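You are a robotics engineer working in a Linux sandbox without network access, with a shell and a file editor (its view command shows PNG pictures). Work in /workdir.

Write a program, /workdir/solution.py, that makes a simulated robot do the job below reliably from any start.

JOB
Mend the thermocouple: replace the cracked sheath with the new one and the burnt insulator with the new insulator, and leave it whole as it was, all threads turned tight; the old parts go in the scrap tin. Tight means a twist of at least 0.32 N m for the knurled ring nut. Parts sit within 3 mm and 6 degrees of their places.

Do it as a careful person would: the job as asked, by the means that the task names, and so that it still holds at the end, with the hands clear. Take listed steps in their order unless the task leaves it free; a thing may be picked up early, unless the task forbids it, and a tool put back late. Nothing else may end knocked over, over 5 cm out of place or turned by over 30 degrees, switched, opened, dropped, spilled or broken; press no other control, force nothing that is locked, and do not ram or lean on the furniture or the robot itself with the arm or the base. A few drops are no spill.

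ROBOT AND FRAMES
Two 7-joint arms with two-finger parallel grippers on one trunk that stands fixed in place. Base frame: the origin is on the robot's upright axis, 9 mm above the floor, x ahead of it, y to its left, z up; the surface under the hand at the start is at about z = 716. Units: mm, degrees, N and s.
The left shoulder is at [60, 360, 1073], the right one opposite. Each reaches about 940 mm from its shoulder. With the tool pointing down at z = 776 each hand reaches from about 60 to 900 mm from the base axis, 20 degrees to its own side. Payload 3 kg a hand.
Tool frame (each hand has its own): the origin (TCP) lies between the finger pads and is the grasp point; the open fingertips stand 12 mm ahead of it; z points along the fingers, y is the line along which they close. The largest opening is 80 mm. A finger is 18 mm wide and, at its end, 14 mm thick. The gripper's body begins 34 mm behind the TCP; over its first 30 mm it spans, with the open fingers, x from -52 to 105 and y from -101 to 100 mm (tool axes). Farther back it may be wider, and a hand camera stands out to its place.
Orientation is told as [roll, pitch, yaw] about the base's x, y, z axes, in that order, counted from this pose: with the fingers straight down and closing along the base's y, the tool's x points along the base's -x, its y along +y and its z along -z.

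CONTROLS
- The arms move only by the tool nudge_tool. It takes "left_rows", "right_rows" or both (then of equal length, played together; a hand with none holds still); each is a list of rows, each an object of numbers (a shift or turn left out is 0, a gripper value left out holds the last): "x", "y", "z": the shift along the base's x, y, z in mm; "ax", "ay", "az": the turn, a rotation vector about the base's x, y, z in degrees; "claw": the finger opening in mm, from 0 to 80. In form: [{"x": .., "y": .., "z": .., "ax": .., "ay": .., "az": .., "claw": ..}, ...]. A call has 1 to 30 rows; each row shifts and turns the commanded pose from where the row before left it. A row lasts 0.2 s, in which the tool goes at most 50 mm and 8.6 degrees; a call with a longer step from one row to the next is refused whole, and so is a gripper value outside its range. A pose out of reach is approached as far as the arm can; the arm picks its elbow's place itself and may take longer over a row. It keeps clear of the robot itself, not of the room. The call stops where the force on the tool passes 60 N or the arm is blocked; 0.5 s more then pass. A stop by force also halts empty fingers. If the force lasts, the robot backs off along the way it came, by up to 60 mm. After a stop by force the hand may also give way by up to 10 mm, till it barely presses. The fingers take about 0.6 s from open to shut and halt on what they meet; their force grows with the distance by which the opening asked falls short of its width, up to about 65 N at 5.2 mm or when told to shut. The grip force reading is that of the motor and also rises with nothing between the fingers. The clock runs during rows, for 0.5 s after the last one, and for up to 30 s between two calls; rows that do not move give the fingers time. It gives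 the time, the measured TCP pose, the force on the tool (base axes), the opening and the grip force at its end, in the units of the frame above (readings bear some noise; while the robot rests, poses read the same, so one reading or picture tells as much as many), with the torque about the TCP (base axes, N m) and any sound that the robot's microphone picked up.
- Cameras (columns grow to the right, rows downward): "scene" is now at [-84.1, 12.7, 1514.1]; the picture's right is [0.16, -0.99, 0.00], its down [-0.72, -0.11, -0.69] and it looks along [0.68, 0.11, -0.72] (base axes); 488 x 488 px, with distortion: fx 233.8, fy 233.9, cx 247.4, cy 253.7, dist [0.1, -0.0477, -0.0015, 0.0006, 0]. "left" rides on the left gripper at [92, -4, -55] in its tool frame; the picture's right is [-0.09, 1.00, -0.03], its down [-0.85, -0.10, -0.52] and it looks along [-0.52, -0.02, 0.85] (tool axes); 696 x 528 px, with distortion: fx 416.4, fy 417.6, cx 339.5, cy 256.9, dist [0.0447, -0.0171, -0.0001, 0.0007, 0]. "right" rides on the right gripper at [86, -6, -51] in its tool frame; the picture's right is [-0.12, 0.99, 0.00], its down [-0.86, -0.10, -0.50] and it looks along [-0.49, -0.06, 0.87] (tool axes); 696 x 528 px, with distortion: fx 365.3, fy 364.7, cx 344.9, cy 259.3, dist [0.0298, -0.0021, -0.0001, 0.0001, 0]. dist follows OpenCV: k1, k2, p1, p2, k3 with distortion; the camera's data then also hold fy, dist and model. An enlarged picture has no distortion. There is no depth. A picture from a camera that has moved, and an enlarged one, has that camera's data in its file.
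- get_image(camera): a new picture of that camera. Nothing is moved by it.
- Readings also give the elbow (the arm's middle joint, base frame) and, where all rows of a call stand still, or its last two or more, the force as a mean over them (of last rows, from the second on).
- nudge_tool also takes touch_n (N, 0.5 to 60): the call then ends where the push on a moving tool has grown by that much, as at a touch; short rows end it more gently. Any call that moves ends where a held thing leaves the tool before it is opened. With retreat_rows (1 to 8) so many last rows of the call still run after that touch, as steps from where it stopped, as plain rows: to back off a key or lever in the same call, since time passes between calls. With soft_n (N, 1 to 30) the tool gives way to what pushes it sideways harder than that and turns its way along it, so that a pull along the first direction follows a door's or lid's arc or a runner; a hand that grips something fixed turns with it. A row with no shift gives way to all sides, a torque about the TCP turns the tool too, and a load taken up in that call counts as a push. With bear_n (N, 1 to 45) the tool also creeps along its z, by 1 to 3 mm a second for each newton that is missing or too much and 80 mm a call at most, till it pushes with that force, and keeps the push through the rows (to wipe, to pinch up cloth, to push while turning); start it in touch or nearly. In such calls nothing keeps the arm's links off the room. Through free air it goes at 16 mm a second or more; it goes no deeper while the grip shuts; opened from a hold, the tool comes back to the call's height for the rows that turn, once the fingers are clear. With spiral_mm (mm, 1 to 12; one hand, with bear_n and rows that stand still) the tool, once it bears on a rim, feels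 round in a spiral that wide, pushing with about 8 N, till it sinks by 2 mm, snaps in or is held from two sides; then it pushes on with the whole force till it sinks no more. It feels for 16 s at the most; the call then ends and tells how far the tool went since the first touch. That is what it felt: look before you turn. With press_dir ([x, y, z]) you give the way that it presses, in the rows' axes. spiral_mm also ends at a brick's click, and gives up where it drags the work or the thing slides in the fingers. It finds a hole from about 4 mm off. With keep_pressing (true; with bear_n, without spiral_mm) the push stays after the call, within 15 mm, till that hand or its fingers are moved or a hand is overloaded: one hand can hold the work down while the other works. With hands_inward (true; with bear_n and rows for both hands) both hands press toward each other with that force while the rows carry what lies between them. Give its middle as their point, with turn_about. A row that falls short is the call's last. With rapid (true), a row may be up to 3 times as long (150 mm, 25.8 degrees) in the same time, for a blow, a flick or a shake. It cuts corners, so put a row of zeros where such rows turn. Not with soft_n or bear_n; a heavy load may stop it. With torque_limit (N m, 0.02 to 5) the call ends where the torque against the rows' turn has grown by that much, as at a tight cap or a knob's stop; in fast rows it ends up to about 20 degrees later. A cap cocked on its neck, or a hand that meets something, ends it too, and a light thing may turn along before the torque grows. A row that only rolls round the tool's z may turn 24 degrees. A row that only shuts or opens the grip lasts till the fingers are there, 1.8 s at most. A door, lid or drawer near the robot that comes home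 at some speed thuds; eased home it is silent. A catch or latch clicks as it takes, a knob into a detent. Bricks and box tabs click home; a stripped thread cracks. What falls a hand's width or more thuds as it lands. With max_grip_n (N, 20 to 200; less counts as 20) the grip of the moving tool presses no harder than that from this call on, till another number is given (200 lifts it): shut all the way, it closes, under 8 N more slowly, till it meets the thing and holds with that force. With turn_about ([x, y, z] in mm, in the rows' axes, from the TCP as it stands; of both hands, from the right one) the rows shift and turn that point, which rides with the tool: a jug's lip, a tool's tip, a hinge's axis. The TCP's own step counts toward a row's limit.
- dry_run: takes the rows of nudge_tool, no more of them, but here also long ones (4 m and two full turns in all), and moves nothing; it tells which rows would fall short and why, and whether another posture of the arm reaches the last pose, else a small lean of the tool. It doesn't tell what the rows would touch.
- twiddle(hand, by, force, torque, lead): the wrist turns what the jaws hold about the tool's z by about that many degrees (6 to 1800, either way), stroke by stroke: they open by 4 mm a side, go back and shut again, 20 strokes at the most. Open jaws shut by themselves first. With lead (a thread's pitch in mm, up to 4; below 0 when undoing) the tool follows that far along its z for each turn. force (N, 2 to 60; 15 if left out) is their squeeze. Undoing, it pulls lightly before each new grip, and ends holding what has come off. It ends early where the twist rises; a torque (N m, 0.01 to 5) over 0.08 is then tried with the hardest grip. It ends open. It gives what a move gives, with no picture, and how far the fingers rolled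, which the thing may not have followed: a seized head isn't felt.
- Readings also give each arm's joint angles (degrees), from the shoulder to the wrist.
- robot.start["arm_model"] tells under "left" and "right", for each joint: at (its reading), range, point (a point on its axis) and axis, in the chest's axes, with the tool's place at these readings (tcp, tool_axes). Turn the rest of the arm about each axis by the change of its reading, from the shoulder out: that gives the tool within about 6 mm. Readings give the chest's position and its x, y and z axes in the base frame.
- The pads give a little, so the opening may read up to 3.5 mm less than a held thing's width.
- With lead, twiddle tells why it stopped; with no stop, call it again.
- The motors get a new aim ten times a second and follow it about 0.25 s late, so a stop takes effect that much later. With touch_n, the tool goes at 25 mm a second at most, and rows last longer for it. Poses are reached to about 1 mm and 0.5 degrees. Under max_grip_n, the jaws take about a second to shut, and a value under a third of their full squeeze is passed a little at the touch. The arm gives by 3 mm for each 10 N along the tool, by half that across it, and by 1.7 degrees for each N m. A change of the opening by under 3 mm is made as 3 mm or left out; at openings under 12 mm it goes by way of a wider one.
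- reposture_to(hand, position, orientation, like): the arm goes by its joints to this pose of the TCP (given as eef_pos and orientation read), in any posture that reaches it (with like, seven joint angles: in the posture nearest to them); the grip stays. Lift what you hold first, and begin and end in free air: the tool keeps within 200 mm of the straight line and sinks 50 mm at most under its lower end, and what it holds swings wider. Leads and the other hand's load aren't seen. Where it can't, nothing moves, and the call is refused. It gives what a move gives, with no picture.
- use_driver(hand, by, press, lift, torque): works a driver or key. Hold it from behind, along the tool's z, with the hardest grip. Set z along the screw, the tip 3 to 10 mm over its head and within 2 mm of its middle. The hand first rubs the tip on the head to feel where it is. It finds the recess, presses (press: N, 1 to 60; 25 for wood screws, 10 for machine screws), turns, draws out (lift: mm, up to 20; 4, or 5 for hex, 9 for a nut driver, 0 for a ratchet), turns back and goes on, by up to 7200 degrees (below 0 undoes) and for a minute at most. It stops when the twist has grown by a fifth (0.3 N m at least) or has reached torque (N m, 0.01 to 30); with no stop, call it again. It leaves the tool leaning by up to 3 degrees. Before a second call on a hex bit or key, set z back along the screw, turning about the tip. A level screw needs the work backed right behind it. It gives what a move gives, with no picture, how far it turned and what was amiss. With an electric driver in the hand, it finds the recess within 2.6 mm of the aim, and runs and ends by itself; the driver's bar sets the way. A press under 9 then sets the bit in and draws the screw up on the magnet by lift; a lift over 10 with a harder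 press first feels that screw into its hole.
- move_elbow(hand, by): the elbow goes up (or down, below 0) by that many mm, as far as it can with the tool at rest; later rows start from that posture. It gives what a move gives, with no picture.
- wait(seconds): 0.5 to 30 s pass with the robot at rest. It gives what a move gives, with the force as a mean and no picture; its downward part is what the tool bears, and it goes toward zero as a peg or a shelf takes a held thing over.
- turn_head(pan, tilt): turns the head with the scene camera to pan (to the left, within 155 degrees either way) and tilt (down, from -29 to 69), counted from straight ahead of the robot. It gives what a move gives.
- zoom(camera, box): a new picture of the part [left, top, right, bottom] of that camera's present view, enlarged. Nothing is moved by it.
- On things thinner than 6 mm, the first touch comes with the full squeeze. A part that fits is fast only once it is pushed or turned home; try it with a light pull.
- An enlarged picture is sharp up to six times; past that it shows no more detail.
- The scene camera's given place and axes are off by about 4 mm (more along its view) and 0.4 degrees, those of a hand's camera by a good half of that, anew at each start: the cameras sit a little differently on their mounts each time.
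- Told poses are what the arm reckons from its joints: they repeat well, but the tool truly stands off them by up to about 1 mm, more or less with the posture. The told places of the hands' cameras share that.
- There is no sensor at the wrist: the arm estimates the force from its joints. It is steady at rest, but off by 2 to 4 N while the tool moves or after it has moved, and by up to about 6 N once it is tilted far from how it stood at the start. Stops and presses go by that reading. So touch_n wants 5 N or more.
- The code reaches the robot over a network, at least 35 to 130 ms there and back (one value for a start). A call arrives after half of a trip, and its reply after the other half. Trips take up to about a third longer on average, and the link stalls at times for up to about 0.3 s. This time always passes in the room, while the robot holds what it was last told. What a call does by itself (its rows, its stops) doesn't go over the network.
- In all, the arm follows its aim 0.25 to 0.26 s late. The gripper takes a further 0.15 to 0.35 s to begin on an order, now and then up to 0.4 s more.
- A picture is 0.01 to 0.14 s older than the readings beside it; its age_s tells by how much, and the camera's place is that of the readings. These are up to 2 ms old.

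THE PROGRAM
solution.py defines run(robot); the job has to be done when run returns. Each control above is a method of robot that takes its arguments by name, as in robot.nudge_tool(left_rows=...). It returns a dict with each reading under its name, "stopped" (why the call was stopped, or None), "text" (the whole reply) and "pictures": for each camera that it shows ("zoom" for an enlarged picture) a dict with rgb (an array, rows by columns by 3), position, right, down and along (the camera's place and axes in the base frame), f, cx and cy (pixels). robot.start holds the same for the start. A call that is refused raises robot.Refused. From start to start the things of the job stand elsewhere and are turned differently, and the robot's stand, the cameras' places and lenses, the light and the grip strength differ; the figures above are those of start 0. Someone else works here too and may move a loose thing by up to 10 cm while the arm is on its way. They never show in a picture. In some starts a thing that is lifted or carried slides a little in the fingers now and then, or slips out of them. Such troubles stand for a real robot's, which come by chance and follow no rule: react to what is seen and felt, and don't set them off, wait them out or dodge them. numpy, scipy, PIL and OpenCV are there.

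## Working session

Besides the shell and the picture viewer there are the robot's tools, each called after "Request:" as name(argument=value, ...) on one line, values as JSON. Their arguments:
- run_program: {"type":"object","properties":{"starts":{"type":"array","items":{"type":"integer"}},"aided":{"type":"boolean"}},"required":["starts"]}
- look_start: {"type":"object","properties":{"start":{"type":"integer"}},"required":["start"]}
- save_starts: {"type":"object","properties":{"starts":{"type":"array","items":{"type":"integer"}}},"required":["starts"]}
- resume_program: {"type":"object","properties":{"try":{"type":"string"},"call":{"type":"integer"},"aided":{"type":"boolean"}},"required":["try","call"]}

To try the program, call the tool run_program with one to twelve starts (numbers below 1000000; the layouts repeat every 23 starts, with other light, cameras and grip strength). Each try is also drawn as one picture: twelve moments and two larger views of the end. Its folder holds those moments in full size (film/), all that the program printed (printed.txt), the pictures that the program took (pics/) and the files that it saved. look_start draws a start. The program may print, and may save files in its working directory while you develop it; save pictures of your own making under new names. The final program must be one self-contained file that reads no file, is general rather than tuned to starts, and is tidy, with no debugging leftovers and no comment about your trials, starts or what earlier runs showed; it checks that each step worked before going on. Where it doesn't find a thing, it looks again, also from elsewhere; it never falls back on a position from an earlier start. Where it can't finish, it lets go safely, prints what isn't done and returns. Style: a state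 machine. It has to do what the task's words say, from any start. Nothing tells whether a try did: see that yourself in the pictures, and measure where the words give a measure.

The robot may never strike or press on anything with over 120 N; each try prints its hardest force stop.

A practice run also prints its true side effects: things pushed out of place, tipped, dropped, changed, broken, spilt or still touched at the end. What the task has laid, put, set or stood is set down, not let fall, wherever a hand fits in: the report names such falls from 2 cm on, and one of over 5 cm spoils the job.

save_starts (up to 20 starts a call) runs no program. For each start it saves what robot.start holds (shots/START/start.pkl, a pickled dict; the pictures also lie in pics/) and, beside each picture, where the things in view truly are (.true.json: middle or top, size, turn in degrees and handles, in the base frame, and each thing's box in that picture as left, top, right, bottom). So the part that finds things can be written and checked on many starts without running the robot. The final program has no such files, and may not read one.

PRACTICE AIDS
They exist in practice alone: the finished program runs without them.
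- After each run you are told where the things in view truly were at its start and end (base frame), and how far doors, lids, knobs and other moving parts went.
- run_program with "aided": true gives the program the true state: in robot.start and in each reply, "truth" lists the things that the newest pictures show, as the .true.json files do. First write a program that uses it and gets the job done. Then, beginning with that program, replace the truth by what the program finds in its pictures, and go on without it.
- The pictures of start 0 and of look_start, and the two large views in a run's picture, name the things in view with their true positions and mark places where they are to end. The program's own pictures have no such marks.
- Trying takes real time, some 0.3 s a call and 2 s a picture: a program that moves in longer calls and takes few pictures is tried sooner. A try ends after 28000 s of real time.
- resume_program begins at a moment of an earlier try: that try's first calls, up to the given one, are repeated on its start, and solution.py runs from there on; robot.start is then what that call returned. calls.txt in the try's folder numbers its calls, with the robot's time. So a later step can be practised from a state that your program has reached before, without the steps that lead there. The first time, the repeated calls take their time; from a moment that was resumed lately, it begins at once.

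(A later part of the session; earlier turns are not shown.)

```bash
cd /workdir && cat src/5_survey.py src/6_bench.py
```

```text
# ----------------------------------------------------------------------------- survey

CELL = 2.0  # the bench is charted from above in cells of this size, x as columns and y as rows
CHART_CORNER = np.array([300.0, -760.0])
CHART_SIZE = (480, 860)
CHART = np.stack(np.meshgrid(*map(np.arange, CHART_SIZE)), axis=-1) * CELL + CHART_CORNER
FLAT = np.eye(3)[:2]
ON_BENCH = freedom(3 * FLAT, [3 * UP])
LEAFLET_WIDTH = 440.0


def cells(points):
    return (points[..., :2] - CHART_CORNER) / CELL


def smooth(chart, mm):
    return cv2.GaussianBlur(chart.astype(np.float32), (0, 0), mm / CELL)


def peaks(chart, count, apart):
    """The places of a chart's highest values."""
    chart = chart.copy()
    for _ in range(count):
        _, top, _, cell = cv2.minMaxLoc(chart)
        if top <= 0:
            return
        yield CHART_CORNER + CELL * np.array(cell)
        cv2.circle(chart, cell, int(apart / CELL), 0, -1)


def from_above(view, image, z):
    """An image of the view's, laid out on the chart as if all that it shows were at height z."""
    lens = np.array([[view.f, 0, view.centre[0]], [0, view.f, view.centre[1]], [0, 0, 1]])
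    plane = np.column_stack([[CELL, 0, 0], [0, CELL, 0], at_height(CHART_CORNER, z) - view.place()])
    return cv2.warpPerspective(image, lens @ view.axes().T @ plane, CHART_SIZE,
                               flags=cv2.INTER_LINEAR | cv2.WARP_INVERSE_MAP)


def ramp(value, low, high):
    return np.clip((value - low) / (high - low), 0, 1)


def blue(tint):
    return tint[..., 2] - tint[..., 0]


def yellow(tint):
    return tint[..., 0] - 0.7 * tint[..., 2]


def white(tint):
    return ramp(np.minimum(tint[..., 2], tint[..., 0] + 0.2), 0.15, 0.4)


def black(tint):
    return ramp(-tint.max(axis=-1), 0.1, 0.3)


def brown(tint):
    return ramp(-blue(tint), 0.04, 0.16)


def brass(tint):
    return ramp(-blue(tint), 0.25, 0.5)


class Survey:
    """Finds things in wide views. A tint is a tone less that of the bench's wood."""

    def __init__(self, views, floor):
        self.views, self.floor = views, floor
        self.tints = {view: view.tone - self._wood(view) for view in views}

    def _wood(self, view):
        middle = (np.abs(CHART - [730, 100]) < [150, 500]).all(axis=2)
        shown = middle & (from_above(view, view.open, self.floor) > 0)
        if not shown.any():
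            return np.median(view.tone, axis=(0, 1))
        return np.median(from_above(view, view.tone, self.floor)[shown], axis=0)

    def chart(self, height, cue=np.asarray, tints=None):
        """A cue of the tint at a height over the bench, as the mean of the views."""
        total, weight = 0.0, 1e-3
        for view, tint in (tints or self.tints).items():
            shown = from_above(view, view.open.astype(np.float32), self.floor + height)
            value = from_above(view, cue(tint).astype(np.float32), self.floor + height)
            total, weight = total + np.atleast_3d(value) * shown[..., None], weight + shown
        return np.squeeze(total / weight[..., None])

    def showing(self, point, screens=()):
        """The three nearest views that show a point past the bodies that may screen it."""
        views = [view for view in self.views if view.sees(view.project(point))
                 and not any(body.hides(point, view) for body in screens)]
        return sorted(views, key=lambda view: np.linalg.norm(view.place() - point))[:3]

    def thermocouple(self):
        best = None, 0.3
        for spot in peaks(smooth(self.chart(5, blue), 14), 3, 120):
            body = standing(WHOLE, at_height(spot, self.floor), 1.04)
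            views = self.showing(body.middle)
            if len(views) > 1:
                body, _ = search(body, views, np.diag([45, 66, 30]), 3)
                body = fit(body, views, freedom(4 * np.eye(3), growths=[0.04 * np.ones(3)]), 3)
                best = max(best, (body, match(body, views)), key=lambda found: found[1])
        return best[0]

    def leaflet(self):
        """The two ends of the foot of the leaflet, a large white sheet at the back."""
        sheet = (self.chart(0, lambda tint: white(tint - 0.12)) > 0.45) & (CHART[..., 0] > 650)
        sheet = cv2.morphologyEx(sheet.astype(np.uint8), cv2.MORPH_CLOSE, np.ones((15, 1)))
        _, labels, stats, _ = cv2.connectedComponentsWithStats(sheet)
        if len(stats) < 2 or stats[1:, cv2.CC_STAT_AREA].max() * CELL ** 2 < 8000:
            return None
        sheet = labels == 1 + stats[1:, cv2.CC_STAT_AREA].argmax()
        rows = np.flatnonzero(sheet.any(axis=1))[::2]
        front = CHART[rows, sheet[rows].argmax(axis=1)]
        apart = front[:, None] - front
        in_line = np.abs(np.moveaxis(apart @ level(np.arange(-45.0, 46))[:, :2].T, 2, 0)) < 3.5
        in_line &= np.linalg.norm(apart, axis=2) < LEAFLET_WIDTH / 2
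        line = front[in_line.reshape(-1, len(front))[in_line.sum(axis=2).argmax()]]
        slope, base = np.polyfit(line[:, 1], line[:, 0], 1)
        ends = np.array([[base + slope * y - 12, y, self.floor] for y in line[[0, -1], 1]])
        unseen = max(LEAFLET_WIDTH - np.linalg.norm(ends[1] - ends[0]), 10)
        return ends + np.outer([-unseen, unseen], unit(ends[1] - ends[0]))

    def block(self, shape, size, spread, spots, reach=44):
        """Finds a box, whose size is known within a share, within reach of one of the spots."""
        shares = np.arange(1 - spread, 1 + spread + 1e-6, 0.0125)
        widths, lengths = np.outer(2 * shape.half[:2] * size[:2], shares)
        grain = edge_grain(smooth(self.chart(shape.height * size[2]), 1.6), 2.5)
        score, *found = max((rectangle(grain, spot, reach, widths, lengths) for spot in spots),
                            key=lambda found: found[0], default=[0])
        if score < 0.45:
            return None
        middle, heading, spans = found
        size = np.append(spans / (2 * shape.half[:2]), size[2])
        return standing([shape], at_height(middle, self.floor), size, heading)

    def plate(self, head):
        ways = [standing([PLATE], head.foot, head.size, heading) for heading in range(-90, 90, 3)]
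        views = self.showing(head.foot)
        return max(ways, key=lambda way: matches(way, views, np.zeros((1, 3)), 1.5)[0])

    def board(self, scale):
        wooden = smooth(self.chart(13, lambda tint: ramp(yellow(tint), 0, 0.15)), 30)
        board = self.block(BOARD, scale * np.ones(3), 0.025, peaks(wooden, 5, 110))
        if not board:
            return None
        views = self.showing(board.middle)
        board = fit(replace(board, size=scale * np.ones(3)), views, ON_BENCH, 3)
        ways = [replace(board, shapes=PEGS, axes=turn(a * UP) @ board.axes) for a in (0, 180)]
        pegs = max(ways, key=lambda way: search(way, views, 3 * FLAT, 1)[1])
        return replace(pegs, shapes=(BOARD, *PEGS))

    def tin(self):
        steely = smooth(self.chart(20, lambda tint: ramp(blue(tint), 0.1, 0.25)), 30)
        tin = self.block(TIN, np.ones(3), 0.15, peaks(steely - smooth(steely, 70), 5, 110))
        if not tin:
            return None
        views = self.showing(tin.middle)
        tin, _ = max((search(replace(tin, size=np.array([*size, 1])), views, 22 * FLAT, 2)
                      for size in itertools.product((0.91, 0.97, 1.03), repeat=2)),
                     key=lambda found: found[1])
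        return fit(tin, views, np.vstack([ON_BENCH, freedom(growths=0.04 * np.eye(3))]), 3)

    def bench_top(self, middle):
        """Charts the top round its middle. Its front edge is the foremost long step in tint."""
        tint, sideways = self.chart(0), np.arange(-400.0, 401, 10)
        headings, depths = np.arange(-25.0, 25.1, 0.5), np.arange(150.0, 400, 2)
        steps = []
        for heading in headings:
            lines = middle - depths[:, None, None] * level(heading) \
                + sideways[:, None] * level(heading + 90)
            before, behind = (pick(tint, cells(lines + d * level(heading))) for d in (-5, 5))
            step = (before - behind) * before.any(axis=2, keepdims=True)
            steps.append(np.linalg.norm(np.clip(step, -0.15, 0.15).mean(axis=1), axis=1))
        heading, depth = np.unravel_index(np.argmax(steps), np.shape(steps))
        ahead, aside = ((CHART - middle[:2]) @ level(headings[heading] + a)[:2] for a in (0, 90))
        return (ahead > 6 - depths[depth]) & (ahead < 320) & (np.abs(aside) < 590)

    def parts(self, shape, scale, cue, ground, screens):
        """Poses that a loose part may have, the likeliest first. Ground: where it may rest."""
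        cues = {view: cue(view.contrast()) for view in self.views}
        charts = [self.chart(height, tints=cues) for height in (8, 20, 34)]
        stands_out = np.max([smooth(chart, 5) - smooth(chart, 16) for chart in charts], axis=0)
        found = []
        for spot in peaks((stands_out - 0.1) * np.isfinite(ground), 10, 25):
            spot = at_height(spot, pick(ground, cells(spot)))
            views = self.showing(spot + 10 * UP, screens)
            for body in locate(stances(shape, scale, spot), views, 16, ground) if views else ():
                views = self.showing(body.middle, screens)
                found.append((body, match(body, views) * colouring(body, views, cues)))
        return sorted(found, key=lambda entry: -entry[1])


def colouring(body, views, cues):
    """How much more of a cue the views show on a body than just round it."""
    total = 0.0
    for view in views:
        inside = body.silhouette(view)
        rim = np.ones((2 * int(8 * view.pixels_per_mm(body.middle)) + 1,) * 2)
        total += cv2.mean(cues[view], inside)[0]
        total -= cv2.mean(cues[view], cv2.dilate(inside, rim) - inside)[0]
    return total / max(len(views), 1)


def stances(shape, scale, spot):
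    """The ways that a part can rest at a spot: on its foot, on its head, or on its side."""
    upright = standing([shape], spot, scale)
    ways = [upright] if shape is INSULATOR else [upright, resting(upright, 0, 180, spot)]
    return ways + [resting(upright, heading, 90, spot)
                   for heading in range(0, 180 if shape is INSULATOR else 360, 15)]


def resting(body, heading, tilt, spot):
    """An upright body tipped toward a heading, and laid with its middle over a spot."""
    body = replace(body, axes=turn(tilt * level(heading + 90)) @ body.axes)
    return body.shifted(spot - at_height(body.middle, body.skin()[:, 2].min()))


def locate(ways, views, reach, ground):
    """Tries poses of a part, each shifted over the ground; the best three are fitted."""
    tried = []
    for body in ways:
        ahead = level(bearing(body.axes[:, 2]))
        lengthwise = reach + 0.4 * body.height * abs(body.axes[:, 2] @ ahead)
        tried.append(search(body, views, [lengthwise * ahead, reach * np.cross(UP, ahead)],
                            1.2 + lengthwise / 35))
    tried.sort(key=lambda entry: -entry[1])
    changes = freedom(np.diag([3, 3, 1]), [6 * UP])
    return [fit(settled(body, views, ground), views, changes, 3) for body, _ in tried[:3]]


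def settled(body, views, ground):
    """The body moved along the line of sight until it rests on the ground."""
    sight = np.mean([unit(view.place() - body.middle) for view in views], axis=0)
    lowest = body.skin()[:, 2].min()
    for rise in np.arange(18.0, -18, -0.5):
        shift = sight * rise / sight[2]
        if -0.3 < pick(ground, cells(body.middle + shift)) - (lowest + rise) < 0.3:
            return search(body.shifted(shift), views, 4 * FLAT, 1)[0] if rise else body
    return body


def rectangle(grain, spot, reach, widths, lengths):
    """The clearest rectangle near a spot on the chart: score, middle, heading and sides."""
    corner = np.round(cells(spot)) - 90
    grain = cv2.warpAffine(grain, np.column_stack([np.eye(2), -corner]), (181, 181))
    ticks = np.arange(-reach, reach + 1, CELL) / CELL
    middles = 90 + np.stack(np.meshgrid(ticks, ticks), axis=-1).reshape(-1, 2).astype(np.float32)
    lines, best = {}, (0.0,)
    for heading in range(-90, 90, 3):
        stroke = np.zeros((65, 65), np.float32)
        ends = 32 + np.outer([-0.4, 0.4], min(widths) / CELL * level(heading + 90)[:2])
        cv2.line(stroke, *map(tuple, np.round(ends).astype(int)), 1.0)
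        lines[heading] = cv2.filter2D(agreement(grain, level(heading)[:2].astype(np.float32)),
                                      -1, stroke / stroke.sum())

    def opposite_sides(heading, spans):
        out = np.outer(spans, level(heading)[:2] / (2 * CELL)).astype(np.float32)[:, None]
        line = lines[(heading + 90) % 180 - 90]
        both = np.abs(pick(line, middles + out) * pick(line, middles - out))
        return both.max(axis=0), spans[both.argmax(axis=0)]

    for heading in lines:
        scores, spans = zip(opposite_sides(heading, widths), opposite_sides(heading + 90, lengths))
        scores = np.prod(scores, axis=0) ** 0.25
        if scores.max() > best[0]:
            k = scores.argmax()
            best = scores[k], CHART_CORNER + CELL * (corner + middles[k]), heading, np.array(spans)[:, k]
    return best


def calibrate(head, views):
    """Finds the thermocouple and the cameras' slips that bring close views of it into accord."""
    cameras = list(dict.fromkeys(view.camera for view in views))
    expected = [1e3, 1e3, 1e3, 0.05] + [1.6, 1.6, 2.0, 0.22, 0.22, 0.22] * len(cameras)
    rows, values = [np.diag(1 / np.array(expected))], [np.zeros(len(expected))]
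    for view in views:
        seen, _ = search(head, [view], 10 * view.axes().T[:2], 1.0)
        seen = fit(seen, [view], freedom(5 * np.eye(3), 0.3 * FLAT))
        if match(seen, [view]) < 0.4:
            continue
        sight, first = seen.middle - view.place(), 4 + 6 * cameras.index(view.camera)
        row = np.zeros((3, len(expected)))
        row[:, :3], row[:, 3] = np.eye(3), -sight
        row[:, first:first + 6] = np.hstack([-view.tool, np.radians(np.cross(sight, view.tool.T).T)])
        weight = 2 * np.eye(3) - 1.3 * np.outer(unit(sight), unit(sight))
        rows.append(weight @ row)
        values.append(weight @ (seen.middle - head.middle))
    if len(rows) < 4:
        raise Setback("the thermocouple is not clear in the close views")
    found = np.linalg.lstsq(np.vstack(rows), np.hstack(values), rcond=None)[0]
    for camera, slip in zip(cameras, found[4:].reshape(-1, 6)):
        camera.slip = camera.slip + slip
    grown = replace(head, size=head.size * (1 + found[3]))
    return grown.shifted(head.middle + found[:3] - grown.middle)


# ----------------------------------------------------------------------------- the bench

class Where(Enum):
    MOUNTED = auto()
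    LOOSE = auto()
    HELD = auto()
    SCRAPPED = auto()
    LOST = auto()


@dataclass(eq=False)
class Part:
    name: str
    shape: Turned
    cue: object
    where: Where
    body: Body = None
    seat: float = SEAT  # the height of its foot on the thermocouple


class Bench:
    """What is known of the things on the bench."""

    def __init__(self, head, top, leaflet):
        self.head, self.top, self.leaflet = replace(head, shapes=(HEAD, WIRE)), top, leaflet
        self.plate = self.board = self.tin = None
        self.parts = []

    @property
    def floor(self):
        return self.head.foot[2]

    @property
    def scale(self):
        return self.head.size[0]

    def seated(self, part):
        return replace(self.head, shapes=(part.shape,)).shifted(part.seat * self.scale * UP)

    def thermocouple(self, without=None):
        """The head with all that is mounted on it."""
        mounted = [raised(part.shape, part.seat) for part in self.parts
                   if part.where is Where.MOUNTED and part is not without]
        return replace(self.head, shapes=(HEAD, WIRE, *mounted))

    def lying_about(self, without=None):
        return [part.body for part in self.parts
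                if part.where in (Where.LOOSE, Where.SCRAPPED) and part is not without]

    def in_tin(self, body):
        return bool((np.abs(self.tin.local(body.middle)[:2]) < TIN.half[:2]).all())

    def ground(self):
        """Charts the height at which a part would rest."""
        chart = np.full(self.top.shape, self.floor, np.float32)
        for body in (self.plate, self.board):
            if body:
                paint(chart, body.skin(), self.floor + body.shapes[0].height * body.size[2])
        if self.tin:
            paint(chart, self.tin.skin(), self.floor + TIN_FLOOR)
        return chart

    def heights(self, without=None):
        """Charts how high things stand; those whose place is less sure are drawn larger."""
        chart = self.ground()
        if self.tin:
            rim = cv2.convexHull(np.round(cells(self.tin.skin())).astype(np.int32))
            cv2.polylines(chart, [rim], True, self.floor + self.tin.height + 3, int(10 / CELL))
        turned = [self.thermocouple(without), replace(self.head, shapes=(CLAMPS,))]
        turned += [replace(self.board, shapes=PEGS)] if self.board else []
        pieces = [body.world(piece) for body in turned + self.lying_about(without)
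                  for shape in body.shapes for piece in shape.pieces()]
        for piece in sorted(pieces, key=lambda piece: piece[:, 2].max()):
            paint(chart, piece, piece[:, 2].max())
        if self.leaflet is not None:
            start, end = self.leaflet
            along = unit(end - start)
            behind, aside = ((CHART - start[:2]) @ way[:2] for way in (np.cross(along, UP), along))
            within = (aside > 0) & (aside < np.linalg.norm(end - start))
            chart = np.maximum(chart, self.floor + within * np.clip(1.8 * behind, 0, 300))
        return chart.astype(np.float32)

    def find(self, part, survey, least_score):
        """Looks for a lost part in wide views, away from the things whose places are known."""
        others = [body.changed(np.pad([0.2, 0.2, 0.03], (6, 0))) for body in self.lying_about()]
        ground = np.where(self.top & (self.heights() < self.floor + 40), self.ground(), np.inf)
        for body in others:
            paint(ground, body.skin(), np.inf)
        found = survey.parts(part.shape, self.scale, part.cue, ground, [self.thermocouple(), *others])
        for body, score in found:
            if score > least_score and np.isfinite(pick(ground, cells(body.middle))):
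                part.body, part.where = body, Where.SCRAPPED if self.in_tin(body) else Where.LOOSE
                return

    def free_spots(self, part, count):
        """Poses for a part on the bare bench, near the thermocouple but not in the way."""
        bare = self.top & (self.heights(part) < self.floor + 1)
        room = cv2.distanceTransform(bare.astype(np.uint8), cv2.DIST_L2, 5) * CELL
        inland = cv2.distanceTransform(self.top.astype(np.uint8), cv2.DIST_L2, 5) * CELL
        away = np.linalg.norm(CHART - self.head.foot[:2], axis=2)
        fits = (room > part.body.radius + 22) & (inland > 80) & (away > 105 + part.body.height)
        merit = 200 + np.minimum(room, 75) - 0.15 * away - 0.05 * (CHART[..., 0] - 600)
        return tuple(standing([part.shape], at_height(spot, self.floor), self.scale)
                     for spot in peaks(merit * fits, count, 90))

    def room_in_tin(self, part):
        """Poses for a part on the tin's floor, clear of what is in it. A sheath is laid down."""
        heights, floor = self.heights(part), self.floor + TIN_FLOOR
        room = cv2.distanceTransform((heights < floor + 0.5).astype(np.uint8), cv2.DIST_L2, 5) * CELL
        upright, poses = standing([part.shape], self.tin.foot, self.scale), []
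        for offset in itertools.product((-24, 0, 24), (-45, -20, 0, 20, 45), [0]):
            spot = at_height(self.tin.world(np.array(offset)), floor)
            poses += [resting(upright, heading, SHEATH_ON_SIDE, spot) for heading in range(0, 360, 15)] \
                if part.shape is SHEATH else [replace(upright, foot=spot)]
        spare = np.array([pick(room, cells(pose.skin())).min() for pose in poses])
        return tuple(itertools.compress(poses, spare > min(0.5 * spare.max(), 12)))


def paint(chart, points, value):
    """Fills in the ground under some points."""
    hull = cv2.convexHull(np.round(16 * cells(points)).astype(np.int32))
    cv2.fillConvexPoly(chart, hull, float(value), shift=4)


class Relief:
    """The heights of things, swollen by several margins, to tell how near points come to them."""
    MARGINS = (2, 5, 11, 24)
    WEIGHTS = (0.35, 0.12, 0.03)

    def __init__(self, bench, without=None):
        heights, ground = bench.heights(without), bench.ground()
        standing_up = np.where(heights > ground + 0.5, heights, 0)
        self.layers = np.dstack([
            np.maximum(cv2.dilate(standing_up, disc(margin)) + margin,
                       cv2.dilate(ground, disc(margin)) + 1.5) for margin in self.MARGINS])

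    def depths(self, points):
        """How far points lie under each swollen relief."""
        return pick(self.layers, cells(points)) - points[..., 2:]

    def crowding(self, points):
        """A cost for each set of points; infinite where one of them would touch."""
        counts = (self.depths(points) > 0).sum(axis=-2)
        return np.where(counts[:, 0] > 0, np.inf, np.sqrt(counts[:, 1:]) @ self.WEIGHTS)

    def screens(self, point, eyes):
        """From which eyes something stands in the way of a point."""
        sight = point + unit(eyes - point)[:, None] * np.arange(25.0, 220, 3)[:, None]
        return (self.depths(sight)[..., 1] > 0).any(axis=1)


def disc(radius):
    return cv2.getStructuringElement(cv2.MORPH_ELLIPSE, (2 * int(radius / CELL) + 1,) * 2)


def placed(points, pads, tools):
    """Points given in tool axes, at each of many poses."""
    return pads[:, None].astype(np.float32) + points @ np.swapaxes(tools, 1, 2).astype(np.float32)
```

```bash
cd /workdir && cat src/7_planner.py; cat dev/log.py dev/rec.py
```

```text
# ----------------------------------------------------------------------------- planning

HEADINGS = np.arange(0.0, 360, 15)
JAW_ROOM = 14.0  # how much wider than a part the jaws open
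LIFT = 105.0  # how far a hand must be able to rise from any grip


@dataclass(frozen=True)
class Grip:
    """A way to hold a part."""
    lean: float  # the hand's lean when the part is upright
    depth: float  # of the gripped point, under the part's top
    offset: tuple = (0.0, 0.0, 0.0)  # from that point to the pads, in tool axes
    cost: float = 0.0


@dataclass(frozen=True, eq=False)
class Stance:
    """A pose of a hand with the arm's posture for it, and the body that it is meant for."""
    cost: float
    pad: np.ndarray = None
    tool: np.ndarray = None
    q: np.ndarray = None
    body: Body = None


@dataclass(frozen=True, eq=False)
class Leg:
    """One move of a part by one hand."""
    cost: float
    hand: Hand = None
    grip: Grip = None
    take: Stance = None
    put: Stance = None
    is_last: bool = True


NUT_GRIP = Grip(50, 6)  # slanted so that the sheath passes between the palm and the camera


def grips_for(shape):
    """The ways to hold a part, the plainest first."""
    leans = (0, -15, 15, 30, 42, 52, 62, 72, 82, 92, 105, 120, 150, -70, -90, -110)
    if shape is NUT:
        return [NUT_GRIP] + [Grip(lean, 9, cost=1 + abs(lean) / 100) for lean in leans]
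    holds = [(13, (0, 0, 0), 0.0), (15, (0, 0, -4), 0.5)] if shape is SHEATH else \
        [(6, (0, 0, 0), 0.0), (10, (0, 0, -5), 0.8), (5, (4.5, 0, 0), 1.6), (5, (-4.5, 0, 0), 1.6)]
    grips = [Grip(lean, depth, offset, cost + abs(lean) / 70)
             for lean in leans for depth, offset, cost in holds]
    return sorted(grips, key=lambda grip: grip.cost)


def grip_width(body):
    return 2 * GRIPPED_RADIUS[body.shapes[0]] * body.size[0]


def grip_poses(body, grip):
    """The poses of a hand that holds a body in a grip, each with the body as it counts then."""
    ends, headings = [body], HEADINGS
    if 25 < body.tilt < 155:
        headings = bearing(body.axes[:, 2]) + np.array([0.0, 180.0])
        if body.shapes[0] is INSULATOR:
            ends.append(body.changed(np.pad(180 * UP, 3)))
    for end in ends:
        axis = end.axes[:, 2]
        leans = wrap(grip.lean - np.degrees(np.arctan2(level(headings) @ axis, axis[2])))
        for tool in attitude(headings, leans)[(leans > -36) & (leans < 95)]:
            yield end.foot + (end.height - grip.depth) * axis + tool @ grip.offset, tool, end


def cheapest(options):
    return min(options, key=lambda option: option.cost)


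class Planner:
    """Chooses hands, grips and viewpoints for one part, with the bench as it is now."""

    def __init__(self, bench, hands, part=None):
        self.bench, self.hands, self.part = bench, hands, part
        self.relief = Relief(bench, part)
        self._stances = {}

    def arm_cost(self, hand, pads, tools, q, lift):
        """How awkward postures are, also once the hand has risen, and how low the wrist is."""
        risen, reached = hand.chain.solve(pads + lift * UP, tools, q)
        clear = (self.relief.depths(hand.chain.wrist_skin(q))[..., 2] < 0).all(axis=1)
        strain = np.maximum(hand.chain.strain(q), hand.chain.strain(risen))
        return np.where(reached & clear, strain, np.inf)

    def best(self, hand, pads, tools, costs, lift):
        """The index, cost and posture of the best of some poses, counting the arm's part."""
        best = 0, np.inf, None
        for some in np.split(np.argsort(costs), range(48, len(costs), 48)):
            some = some[costs[some] < best[1] - 0.3]
            if not len(some):
                break
            q, strain = hand.chain.postures(pads[some], tools[some])
            total = costs[some] + np.abs(q - hand.posture()).max(axis=1) / 300 \
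                + np.maximum(strain, self.arm_cost(hand, pads[some], tools[some], q, lift))
            if total.min() < best[1]:
                best = some[total.argmin()], total.min(), q[total.argmin()]
        return best

    def stance(self, hand, bodies, grip):
        """The best way for a hand to hold any one of some bodies in a grip."""
        key = hand, bodies, grip
        if key not in self._stances:
            self._stances[key] = Stance(np.inf)
            poses = [pose for body in bodies for pose in grip_poses(body, grip)
                     if hand.chain.may_reach(*pose[:2])]
            if poses:
                pads, tools, ends = map(np.array, zip(*poses))
                width = grip_width(bodies[0])
                skin = placed(hand_points(width, width + JAW_ROOM), pads, tools)
                k, cost, q = self.best(hand, pads, tools, self.relief.crowding(skin), LIFT)
                self._stances[key] = Stance(cost, pads[k], tools[k], q, ends[k])
        return self._stances[key]

    def leg(self, source, goals, grips, hands):
        """The best single move from a body to any one of the goals."""
        best = Leg(np.inf)
        for grip, hand in itertools.product(grips, hands):
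            cost = grip.cost + (0.6 if hand.is_parked else 0.0)
            if cost + 1.0 < best.cost:
                take = self.stance(hand, (source,), grip)
                if cost + take.cost < best.cost:
                    put = self.stance(hand, tuple(goals), grip)
                    best = cheapest([best, Leg(cost + take.cost + put.cost, hand, grip, take, put)])
        return best

    def next_leg(self, goals, last_grips=None, last_hands=None):
        """The move that brings the part to a goal, or to a place where it is gripped anew."""
        source, grips = self.part.body, grips_for(self.part.shape)
        last = goals, last_grips or grips, last_hands or self.hands
        best = self.leg(source, *last)
        for stop in self.stopovers() if best.cost > 10 else ():
            first = self.leg(source, [stop], grips, self.hands)
            if first.cost + 4 < best.cost:
                onward = min(self.leg(stop, *last).cost, 30 + stop.tilt / 10)
                best = cheapest([best, replace(first, cost=first.cost + onward + 4, is_last=False)])
            if best.cost < 14:
                break
        if not np.isfinite(best.cost):
            raise Setback(f"no hand has a way to move the {self.part.name}")
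        return best

    def stopovers(self):
        upright = self.bench.free_spots(self.part, 6)
        yield from upright
        for body, heading in itertools.product(upright[:2], (0, 90, 180, 270)):
            if self.part.body.tilt > 45:
                yield resting(body, heading, 90, body.foot)

    def viewpoint(self, hand, point, distance, like=None, unlike=()):
        """A stance to look at a point from, in an attitude like one or unlike some others."""
        tools = attitude(HEADINGS[:, None], np.array([-15, 5, 30, 50])).reshape(-1, 3, 3)
        costs = np.zeros(len(tools))
        if len(unlike):
            apart = [np.linalg.norm(tools - other, axis=1).mean(axis=1) for other in unlike]
            costs = 8 - 4 * np.min(apart, axis=0)
        elif like is not None:
            tools = np.vstack([tools, [like]])
            costs = np.sqrt(np.linalg.norm(turn_between(tools, like), axis=1) / 10)
        farther = np.repeat([0, 35, 90], len(tools))
        tools, costs = np.vstack([tools] * 3), np.tile(costs, 3) + farther / 50
        pads = hand.camera.standpoint(point, tools, distance + farther)
        costs += 5 * self.relief.crowding(placed(hand.skin(), pads, tools))
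        costs += 6 * self.relief.screens(point, pads + tools @ hand.camera.place)
        k, cost, q = self.best(hand, pads, tools, costs, 30)
        return Stance(cost, pads[k], tools[k], q)

    def route(self, hand, pad, tool, q):
        """Poses that lead a hand, evenly in its joints and over all things, to above a pose."""
        q = hand.chain.solve(pad[None], tool[None], q[None])[0][0]
        count = int(np.abs(q - hand.posture()).max()) + 2
        postures = np.linspace(hand.posture(), q, count)
        pads, tools, _, _ = hand.chain.forward(postures)
        pads += np.linspace(hand.aim[0] - pads[0], pad - pads[-1], count)
        tools[0], tools[-1] = hand.aim[1], tool
        skin = np.hstack([placed(hand.skin(), pads, tools), hand.chain.wrist_skin(postures)])
        cruise = (pads[:, 2] + self.relief.depths(skin)[..., -1].max(axis=1)).max()
        pads[:, 2] = np.maximum(pads[:, 2], cruise)
        rows = np.cumsum(np.maximum(np.linalg.norm(np.diff(pads, axis=0), axis=1) / 32,
                                    np.linalg.norm(turn_between(tools[:-1], tools[1:]), axis=1) / 6.5))
        kept = [0, 0, *np.flatnonzero(np.diff(np.floor(rows))) + 1, -1, -1]
        return list(zip(pads[kept], tools[kept]))

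    def stroke(self, nut):
        """The best arc for turning the nut: a leg from its clockwise end, and its length."""
        width, starts, arcs = grip_width(nut), np.arange(0.0, 360, 5), []
        pads = np.tile(nut.foot + (nut.height - NUT_GRIP.depth) * UP, (len(starts), 1))
        tools = attitude(starts, NUT_GRIP.lean)
        crowding = self.relief.crowding(placed(hand_points(width + JAW_ROOM), pads, tools))
        for hand in self.hands:
            first, worst = hand.chain.postures(pads, tools)
            q = first
            for steps in range(21):
                turned = np.roll(tools, -steps, axis=0)
                q, reached = hand.chain.solve(pads, turned, q)
                cost = 2 * self.arm_cost(hand, pads, turned, q, LIFT) + np.roll(crowding, -steps)
                worst = np.maximum(worst, np.where(reached & (q[:, 5] > 10), cost, np.inf))
                k = worst.argmin()
                if steps >= 9:
                    ends = (Stance(0, pads[k], tool[k], posture[k], nut)
                            for tool, posture in ((tools, first), (turned, q)))
                    arcs.append(Leg(worst[k] + 20 / steps, hand, NUT_GRIP, *ends))
        return cheapest(arcs)

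import sys, os
np.set_printoptions(precision=1, suppress=True, linewidth=250)
def _fmt(x):
    if isinstance(x, Body): return 'B(%s tilt %.1f@%.0f)' % (x.foot, x.tilt, bearing(x.axes[:, 2]))
    if isinstance(x, Part): return '<%s %s>' % (x.name, x.where.name)
    if isinstance(x, Hand): return x.side
    if isinstance(x, Stance): return 'S(%.1f)' % x.cost if x.q is None else 'S(%.1f %s %s q%s)' % (x.cost, x.pad.round(), _fmt(x.tool), x.q.round())
    if isinstance(x, Leg): return 'Leg(%.1f %s %s %s -> %s %s)' % (x.cost, _fmt(x.hand), x.grip and (x.grip.lean, x.grip.depth, x.grip.offset), _fmt(x.take), _fmt(x.put), x.is_last)
    if isinstance(x, View): return 'view'
    if isinstance(x, np.ndarray) and x.shape == (3, 3):
        h = bearing(x[:, 1]) + 90; return 'h%.0f/l%.1f' % (wrap(h), np.degrees(np.arctan2(x[:, 2] @ level(h), -x[2, 2])))
    if isinstance(x, (tuple, list)): return '(%d items)' % len(x) if len(x) > 3 else '(' + ', '.join(map(_fmt, x)) + ')'
    if isinstance(x, (float, np.floating)): return '%.2f' % x
    return str(x)[:90]
_M = []
def _instrument(robot, log):
    g = globals(); m0 = g['match']
    def m(b, v):
        r = m0(b, v); _M.append(r); return r
    g['match'] = m
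    def wrapm(cls, name, extra=None):
        f = getattr(cls, name)
        def w(self, *a, **k):
            t = time.process_time(); n0 = len(_M); r = 'RAISED'
            try:
                r = f(self, *a, **k); return r
            finally:
                try: e = extra(self, *a) if extra else ''
                except Exception as ex: e = repr(ex)
                log('  #%d %s(%s) -> %s %s m%s %.1fs' % (robot.n, name, ', '.join(_fmt(x) for x in a if not isinstance(x, (Leg, Stance))), _fmt(r), e, ['%.2f' % x for x in _M[n0:][-4:]], time.process_time() - t))
        setattr(cls, name, w)
    def rel(self, hand, *a):
        b = hand.load_at(AT_ORIGIN); return 'in tool: top %s axis lean %.1f y %.1f' % (b.foot + b.height * b.axes[:, 2], np.degrees(np.arctan2(b.axes[0, 2], -b.axes[2, 2])), np.degrees(b.axes[1, 2]))
    def st(h): return 'gap %.1f F%s T%s err%s q%s' % (h.gap(), h.read('wrist_force'), h.read('ft_torque').round(2).tolist(), h.pose()[0] - h.aim[0], h.posture().round())
    for n in ('next_leg', 'stroke'): wrapm(Planner, n)
    for n in ('sight_thermocouple', 'sight_seat'): wrapm(Worker, n)
    wrapm(Worker, 'sight_loose', lambda s, h, p, *a: _fmt(p.body)); wrapm(Worker, 'sight_load', rel)
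    wrapm(Worker, 'take', lambda s, p, l: st(l.hand)); wrapm(Worker, 'thread_on', lambda s, h, *a: st(h))
    wrapm(Worker, 'set_down', lambda s, h, t: 'goal %s dz %.1f' % (_fmt(t.body), h.aim[0][2] - 20 - t.pad[2]))
    wrapm(Bench, 'find', lambda s, p, *a: _fmt(p.body))
    for n in ('stroke', 'comes_off'): wrapm(Thread, n, lambda s, *a: '%s %s' % (s.foot, st(s.hand)))
_run = run
def run(robot):
    out = sys.stdout; sys.stdout = f = open('log.txt', 'w', buffering=1); robot = Rec(robot)
    _instrument(robot, print)
    for s in State:
        if hasattr(Job, s.name.lower()):
            def w(self, _f=getattr(Job, s.name.lower()), _s=s):
                print('== %s #%d t=%.0f cpu=%.0f' % (_s.name, robot.n, robot.last.get('time_s', -1), time.process_time()))
                return _f(self)
            setattr(Job, s.name.lower(), w)
    job = Job(robot)
    try: job.run()
    except Exception: traceback.print_exc(file=f)
    print('END', job.state.name, {k.name: v for k, v in job.setbacks.items()}, 'cpu %.0f' % time.process_time())
    print(job.state.name, sum(job.setbacks.values()), file=out)

# ---- development only
import pickle, time, traceback, zlib
class Rec:
    """Records every reply (pictures as PNG) so that a try can be replayed offline."""
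    def __init__(s, robot):
        s._r = robot; s.Refused = robot.Refused; s.start = robot.start; s.n = 0
        s.f = open('rec.pkl', 'wb'); s._put('start', {}, robot.start); s.last = robot.start
    def _put(s, name, kw, r):
        if isinstance(r, dict):
            r = dict(r); r['pictures'] = {c: {**p, 'rgb': cv2.imencode('.jpg', p['rgb'][..., ::-1], [1, 97, 7, 0x111111])[1]} for c, p in r.get('pictures', {}).items()}
        pickle.dump((name, kw, r), s.f); s.f.flush()
    def __getattr__(s, name):
        def call(**kw):
            try: r = getattr(s._r, name)(**kw)
            except s.Refused as e:
                s._put(name, kw, str(e)); print('REFUSED', name, e); raise
            s.n += 1; s._put(name, kw, r); s.last = r
            return r
        return call
```

```bash
cd /workdir && cat src/8_worker.py
```

```text
# ----------------------------------------------------------------------------- handling

BENCH_HEIGHT = 720.0  # roughly; the cameras measure it
SURVEY_HEIGHT = 1110.0


class Worker:
    """The two hands at the bench: looks at parts, takes them, sets them down and mounts them."""

    def __init__(self, robot):
        self.hands = [Hand(robot, side) for side in SIDES]
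        self.bench = None

    def planner(self, part=None):
        return Planner(self.bench, self.hands, part)

    def nearest_hand(self):
        return min(self.hands, key=lambda hand: np.linalg.norm(hand.chain.shoulder - self.bench.head.foot))

    # Getting about

    def bring(self, hand, stance, over=0.0, gap=None):
        """Brings a hand to a stance, or so far over it, with the other hand out of the way."""
        for other in self.hands:
            if other is not hand:
                self.park(other)
        self.go(hand, stance.pad + over * UP, stance.tool, stance.q, gap)

    def go(self, hand, pad, tool, q=None, gap=None):
        hand.is_parked = False
        if q is None:
            q = hand.chain.postures(pad[None], tool[None])[0][0]
        route = self.planner(hand.load).route(hand, pad, tool, q) if self.bench else []
        hand.travel(route + [(pad, tool)])
        if gap is not None and abs(gap - hand.gap()) > 2:
            hand.set_gap(gap)

    def park(self, hand):
        if not hand.is_parked:
            out = -hand.chain.inward
            self.go(hand, np.array([390, 550 * out, SURVEY_HEIGHT]), attitude(180 + 30 * out, 0))
            hand.is_parked = True

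    # Looking

    def sweep(self, ahead=570.0, lean=5.0):
        """Wide views of the whole bench, three from each hand."""
        views = []
        for hand, other in (self.hands[::-1], self.hands):
            self.park(other)
            for aside in (480, 280, 80) if hand.is_parked else (80, 280, 480):
                pad = np.array([ahead, -hand.chain.inward * aside, SURVEY_HEIGHT])
                self.go(hand, pad, attitude(180, lean), gap=80)
                views.append(hand.camera.look())
        return views

    def look(self, hand, point, span, distance, part=None, **attitudes):
        """Goes to see a point, which may be a part's, and returns an enlarged view of it."""
        stance = self.planner(part or hand.load).viewpoint(hand, point, distance, **attitudes)
        if not np.isfinite(stance.cost):
            raise Setback(f"the {hand.side} hand finds nowhere to look from")
        self.bring(hand, stance, gap=None if hand.load else 60)
        view = hand.camera.look_at(point, span)
        return view.without(hand.load_at(hand.pose())) if hand.load else view

    def sight_thermocouple(self, hand, like, without=None):
        """The thermocouple as this hand sees it in about that attitude, and the view."""
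        body = self.bench.thermocouple(without)
        view = self.look(hand, body.foot + 85 * UP, 170, 190, like=like)
        seen, _ = search(body, [view], 6 * FLAT, 0.8)
        seen = fit(seen, [view], freedom(2 * np.eye(3)))
        if match(seen, [view]) < 0.3:
            raise Setback("the thermocouple is not clear in the view")
        return seen, view

    def sight_seat(self, hand, part, like):
        """How far over its seat a part is on the thermocouple; None if it is not there."""
        head, view = self.sight_thermocouple(hand, like, without=part)
        seat = self.bench.seated(part).shifted(head.foot - self.bench.head.foot)
        whole = replace(head, shapes=(*head.shapes, raised(part.shape, part.seat)))
        ways = [replace(whole, shapes=(*head.shapes, raised(part.shape, part.seat + rise)))
                for rise in np.arange(-2.0, 12, 0.5)]
        scores = [match(way, [view]) for way in ways]
        rise = -2.0 + 0.5 * np.argmax(scores)
        seen, _ = search(seat.shifted(rise * UP), [view], 2.5 * FLAT, 0.6)
        seen = fit(seen, [view], freedom(np.diag([1, 1, 0.5])), 1)
        return rise if match(seen, [view]) > 0.42 else None

    def sight_load(self, hand):
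        """Measures how the part sits in the jaws now."""
        expected, (x, y, z) = hand.load_at(hand.pose()), hand.pose()[1].T
        view = hand.camera.look_at(expected.middle, 50 + expected.height)
        ways = [search(expected.changed(np.pad(tilt * y, 3)), [view], [9 * x, 9 * z, 3 * y], 1.0)
                for tilt in (0, -5, 5, -11, 11)]
        changes = freedom([3 * x, 1.5 * y, 3 * z], [0.7 * x, 3 * y, 0.7 * z])
        fits = [fit(way, [view], changes) for way in (expected, max(ways, key=lambda w: w[1])[0])]
        scores = np.array([match(body, [view]) for body in fits])
        if scores.max() < 0.3:
            raise Setback(f"the {hand.load.name} is not clear in the jaws")
        hand.holds(hand.load, fits[int(scores[1] > scores[0] + 0.02)])

    def sight_loose(self, hand, part, like):
        """Measures where a loose part is, from a second side if need be."""
        ground, tried = self.bench.ground(), []
        for _ in range(2):
            body = part.body
            view = self.look(hand, body.middle, 70 + body.height, 215, part, like=like, unlike=tried)
            spot = at_height(body.middle, pick(ground, cells(body.middle)))
            for ways in ([body], stances(part.shape, self.bench.scale, spot)):
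                seen = max(locate(ways, [view], 14, ground), key=lambda way: match(way, [view]))
                if match(seen, [view]) > (0.55 if len(ways) == 1 else 0.45):
                    part.body = seen
                    return
            tried.append(hand.aim[1])
        part.where = Where.LOST
        raise Setback(f"the {part.name} is not where it was")

    # Handling

    def fetch(self, part, goals, grips=None, hands=None):
        """Takes a part in a grip that suits a goal; on the way it may be set down and regripped."""
        for _ in range(4):
            leg = self.planner(part).next_leg(goals, grips, hands)
            if part.where is Where.MOUNTED:
                seen, _ = self.sight_thermocouple(leg.hand, leg.take.tool)
                part.body = self.bench.seated(part).shifted(at_height(seen.foot - self.bench.head.foot, 0))
            else:
                self.sight_loose(leg.hand, part, leg.take.tool)
            leg = self.planner(part).next_leg(goals, grips, hands)
            self.take(part, leg)
            self.lift(leg.hand)
            if leg.is_last:
                return leg
            self.set_down(leg.hand, leg.put)
        raise Setback(f"the {part.name} gets no nearer to its place")

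    def take(self, part, leg):
        """Comes down round a part and shuts the jaws on it."""
        hand, stance = leg.hand, leg.take
        under = self.bench.thermocouple() if part.where is Where.MOUNTED else stance.body
        over = under.skin()[:, 2].max() + 25 - stance.pad[2]
        self.bring(hand, stance, over, gap=grip_width(stance.body) + JAW_ROOM)
        if part.where is not Where.MOUNTED:
            view = hand.camera.look_at(stance.body.middle, 40 + stance.body.height)
            if view.sees(view.project(stance.body.middle)) \
                    and search(stance.body, [view], 4 * FLAT, 0.8)[1] < 0.25:
                raise Setback(f"the {part.name} has moved")
        if not hand.feel(stance.pad, 8):
            if hand.aim[0][2] > stance.pad[2] + 3:
                raise Setback(f"the fingers met something on the way to the {part.name}")
            hand.shift(0.8 * UP)
        hand.set_gap(0)
        if not hand.grips(stance.body):
            hand.set_gap(grip_width(stance.body) + JAW_ROOM)
            raise Setback(f"the jaws missed the {part.name}")
        hand.grip = leg.grip
        hand.holds(part, stance.body)

    def lift(self, hand):
        """Draws the held part straight up, off the thermocouple if it is on it."""
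        body, head = hand.load_at(hand.pose()), self.bench.thermocouple()
        on_it = np.linalg.norm((body.foot - head.foot)[:2]) < 10
        rise = head.foot[2] + head.height + 6 - body.foot[2] if on_it else 10.0
        if not hand.feel(hand.aim[0] + rise * UP, 45) or not hand.grips(body):
            raise Setback(f"the {hand.load.name} did not come up")

    def pose_for(self, hand, goal):
        """The aim that brings the held part to a goal."""
        body, (pad, tool) = hand.load_at(hand.pose()), hand.aim
        sine = np.cross(body.axes[:, 2], goal.axes[:, 2])
        spin = turn(np.degrees(np.arcsin(sine @ tool[:, 1])) * tool[:, 1])
        point, place = (body.foot, goal.foot) if goal.tilt < 25 else (body.middle, goal.middle)
        return place + spin @ (pad - point), spin @ tool

    def set_down(self, hand, stance):
        """Lowers the held part until it rests, and lets go."""
        self.bring(hand, stance, 45)
        self.sight_load(hand)
        pad, tool = self.pose_for(hand, stance.body)
        hand.travel([(pad + 35 * UP, tool)])
        if hand.feel(pad + 5 * UP, 8):
            hand.feel(pad - 6 * UP, 6, step=1.5)
        if hand.aim[0][2] > pad[2] + 6 or not hand.grips(stance.body):
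            raise Setback(f"the {hand.load.name} met something on its way down")
        self.release(hand)

    def release(self, hand, where=None):
        part, body = hand.load, hand.load_at(hand.pose())
        hand.set_gap(grip_width(body) + JAW_ROOM)
        part.body, hand.load = body, None
        part.where = where or (Where.SCRAPPED if self.bench.in_tin(body) else Where.LOOSE)
        hand.shift(20 * UP, step=10)

    def put_aside(self, hand):
        """Sets the held part down on a free spot."""
        part = hand.load
        stance = self.planner(part).stance(hand, self.bench.free_spots(part, 8), hand.grip)
        if not np.isfinite(stance.cost):
            raise Setback(f"there is no room for the {part.name}")
        self.set_down(hand, stance)

    def move_aside(self, part):
        leg = self.fetch(part, self.bench.free_spots(part, 5))
        self.set_down(leg.hand, leg.put)

    def scrap(self, part):
        """Lays a part into the tin, after a look at where the tin is now."""
        bench = self.bench
        leg = self.fetch(part, bench.room_in_tin(part))
        view = self.look(leg.hand, bench.tin.middle, 400, 300, like=leg.put.tool)
        tin = fit(search(bench.tin, [view], 8 * FLAT, 1.5)[0], [view], ON_BENCH)
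        if match(tin, [view]) < 0.4:
            tin = Survey([view], bench.floor).tin()
        if not tin:
            raise Setback("the tin is not where it was")
        bench.tin = tin
        stance = self.planner(part).stance(leg.hand, bench.room_in_tin(part), leg.grip)
        if not np.isfinite(stance.cost):
            raise Setback(f"the {part.name} cannot be laid into the tin in this grip")
        self.set_down(leg.hand, stance)

    def thread_on(self, hand, stance):
        """Lowers the held part over the thermocouple till it rests; how far over its seat?"""
        part = hand.load
        head, view = self.sight_thermocouple(hand, stance.tool)
        self.sight_load(hand)
        tip = head
        if part.shape is NUT:
            tip = replace(head, shapes=(raised(SHEATH, SEAT),))
            tip = fit(search(tip, [view], 3 * FLAT, 0.6)[0], [view], freedom(2 * FLAT), 1)
        seat = self.bench.seated(part).shifted(head.foot - self.bench.head.foot)
        seat = replace(seat, foot=at_height(seat.foot, self.bench.seated(part).foot[2]))
        over = self.bench.floor + head.height - seat.foot[2]
        self.bring(hand, stance, over + 26)
        pad, tool = self.pose_for(hand, seat)
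        entry = pad + at_height(tip.foot - head.foot, 0)
        hand.travel([(entry + (over + 20) * UP, tool), (entry + (over + 6) * UP, tool)])
        if hand.feel(entry + 15 * UP, 10) and hand.feel(pad + 9 * UP, 10, step=3):
            hand.feel(pad - 5 * UP, 7, step=1.5)
        if not hand.grips(seat):
            raise Setback(f"the {part.name} left the jaws")
        return hand.aim[0][2] - pad[2]

    def mount(self, part):
        """Puts an insulator or the sheath onto its seat, and sees that it is there."""
        steepest = 45 if part.shape is SHEATH else 95
        grips = [grip for grip in grips_for(part.shape) if -30 < grip.lean < steepest]
        leg = self.fetch(part, [self.bench.seated(part)], grips)
        for _ in range(3):
            if self.thread_on(leg.hand, leg.put) < 4:
                break
            self.lift(leg.hand)
        else:
            raise Setback(f"the {part.name} does not go down to its seat")
        self.release(leg.hand, Where.MOUNTED)
        rise = self.sight_seat(leg.hand, part, leg.put.tool)
        if rise is None:
            part.where = Where.LOST
            raise Setback(f"the {part.name} is not on its seat")


class Thread:
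    """Turns the ring nut stroke by stroke, following its thread."""
    PITCH = 1.0
    SEATING_TWIST = 0.65  # N m; well over what counts as tight, as the reading is rough

    def __init__(self, arc, nut):
        self.hand, self.nut, self.foot = arc.hand, nut, nut.body.foot.copy()
        self.first = bearing(arc.take.tool[:, 0])
        self.last = self.first + (bearing(arc.put.tool[:, 0]) - self.first) % 360

    def heading(self, tool):
        return self.first + wrap(bearing(tool[:, 0]) - self.first)

    def let_go(self):
        self.hand.load, self.nut.where = None, Where.MOUNTED
        self.hand.set_gap(grip_width(self.nut.body) + 10)
        if not self.hand.aim_is_sure:
            self.hand.travel([])

    def regrip(self, heading):
        """Opens the jaws, goes round the nut to a heading, and shuts them again."""
        hand, body = self.hand, self.nut.body
        pose = self.foot + (body.height - NUT_GRIP.depth) * UP, attitude(heading, NUT_GRIP.lean)
        self.let_go()
        if hand.play(hand.rows_through([pose], swing=17) + [{}, {"claw": 0.0}], rapid=True):
            raise Setback("the hand met something on its way round the nut")
        if not hand.grips(body):
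            raise Setback("the jaws missed the nut")
        self.centre()

    def centre(self):
        """The nut draws the shut jaws to its true axis; the next grips are aimed there."""
        (pad, tool), across = self.hand.pose(), self.hand.aim[1][:, 1]
        self.foot += 0.6 * ((pad - self.foot) @ across) * at_height(across, 0)

    def stroke(self, heading, swing=8.0, **options):
        """Turns the nut to a heading of the hand. Returns the angle, and why it ended early."""
        hand, (pad, tool) = self.hand, self.hand.aim
        start = self.heading(tool)
        angles = np.linspace(0, heading - start, int(abs(heading - start) / (0.95 * swing)) + 2)[1:]
        poses = [(self.foot + turn(a * UP) @ (pad - self.foot) + self.PITCH * a / 360 * UP,
                  turn(a * UP) @ tool) for a in angles]
        stopped = hand.play(hand.rows_through(poses), **options)
        turned = self.heading(hand.pose()[1]) - start
        self.foot[2] += self.PITCH * turned / 360
        self.centre()
        return turned, stopped

    def comes_off(self):
        """Tries the nut with a light pull."""
        hand = self.hand
        (pad, tool), before = hand.aim, hand.pose()[0][2]
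        hand.play(hand.rows_through([(pad + 4 * UP, tool)], step=2))
        rise = hand.pose()[0][2] - before
        if rise > 3 and hand.grips(self.nut.body):
            hand.holds(self.nut, replace(self.nut.body, foot=self.foot + rise * UP))
            return True
        hand.play(hand.rows_through([(pad, tool)]))
        return False
```

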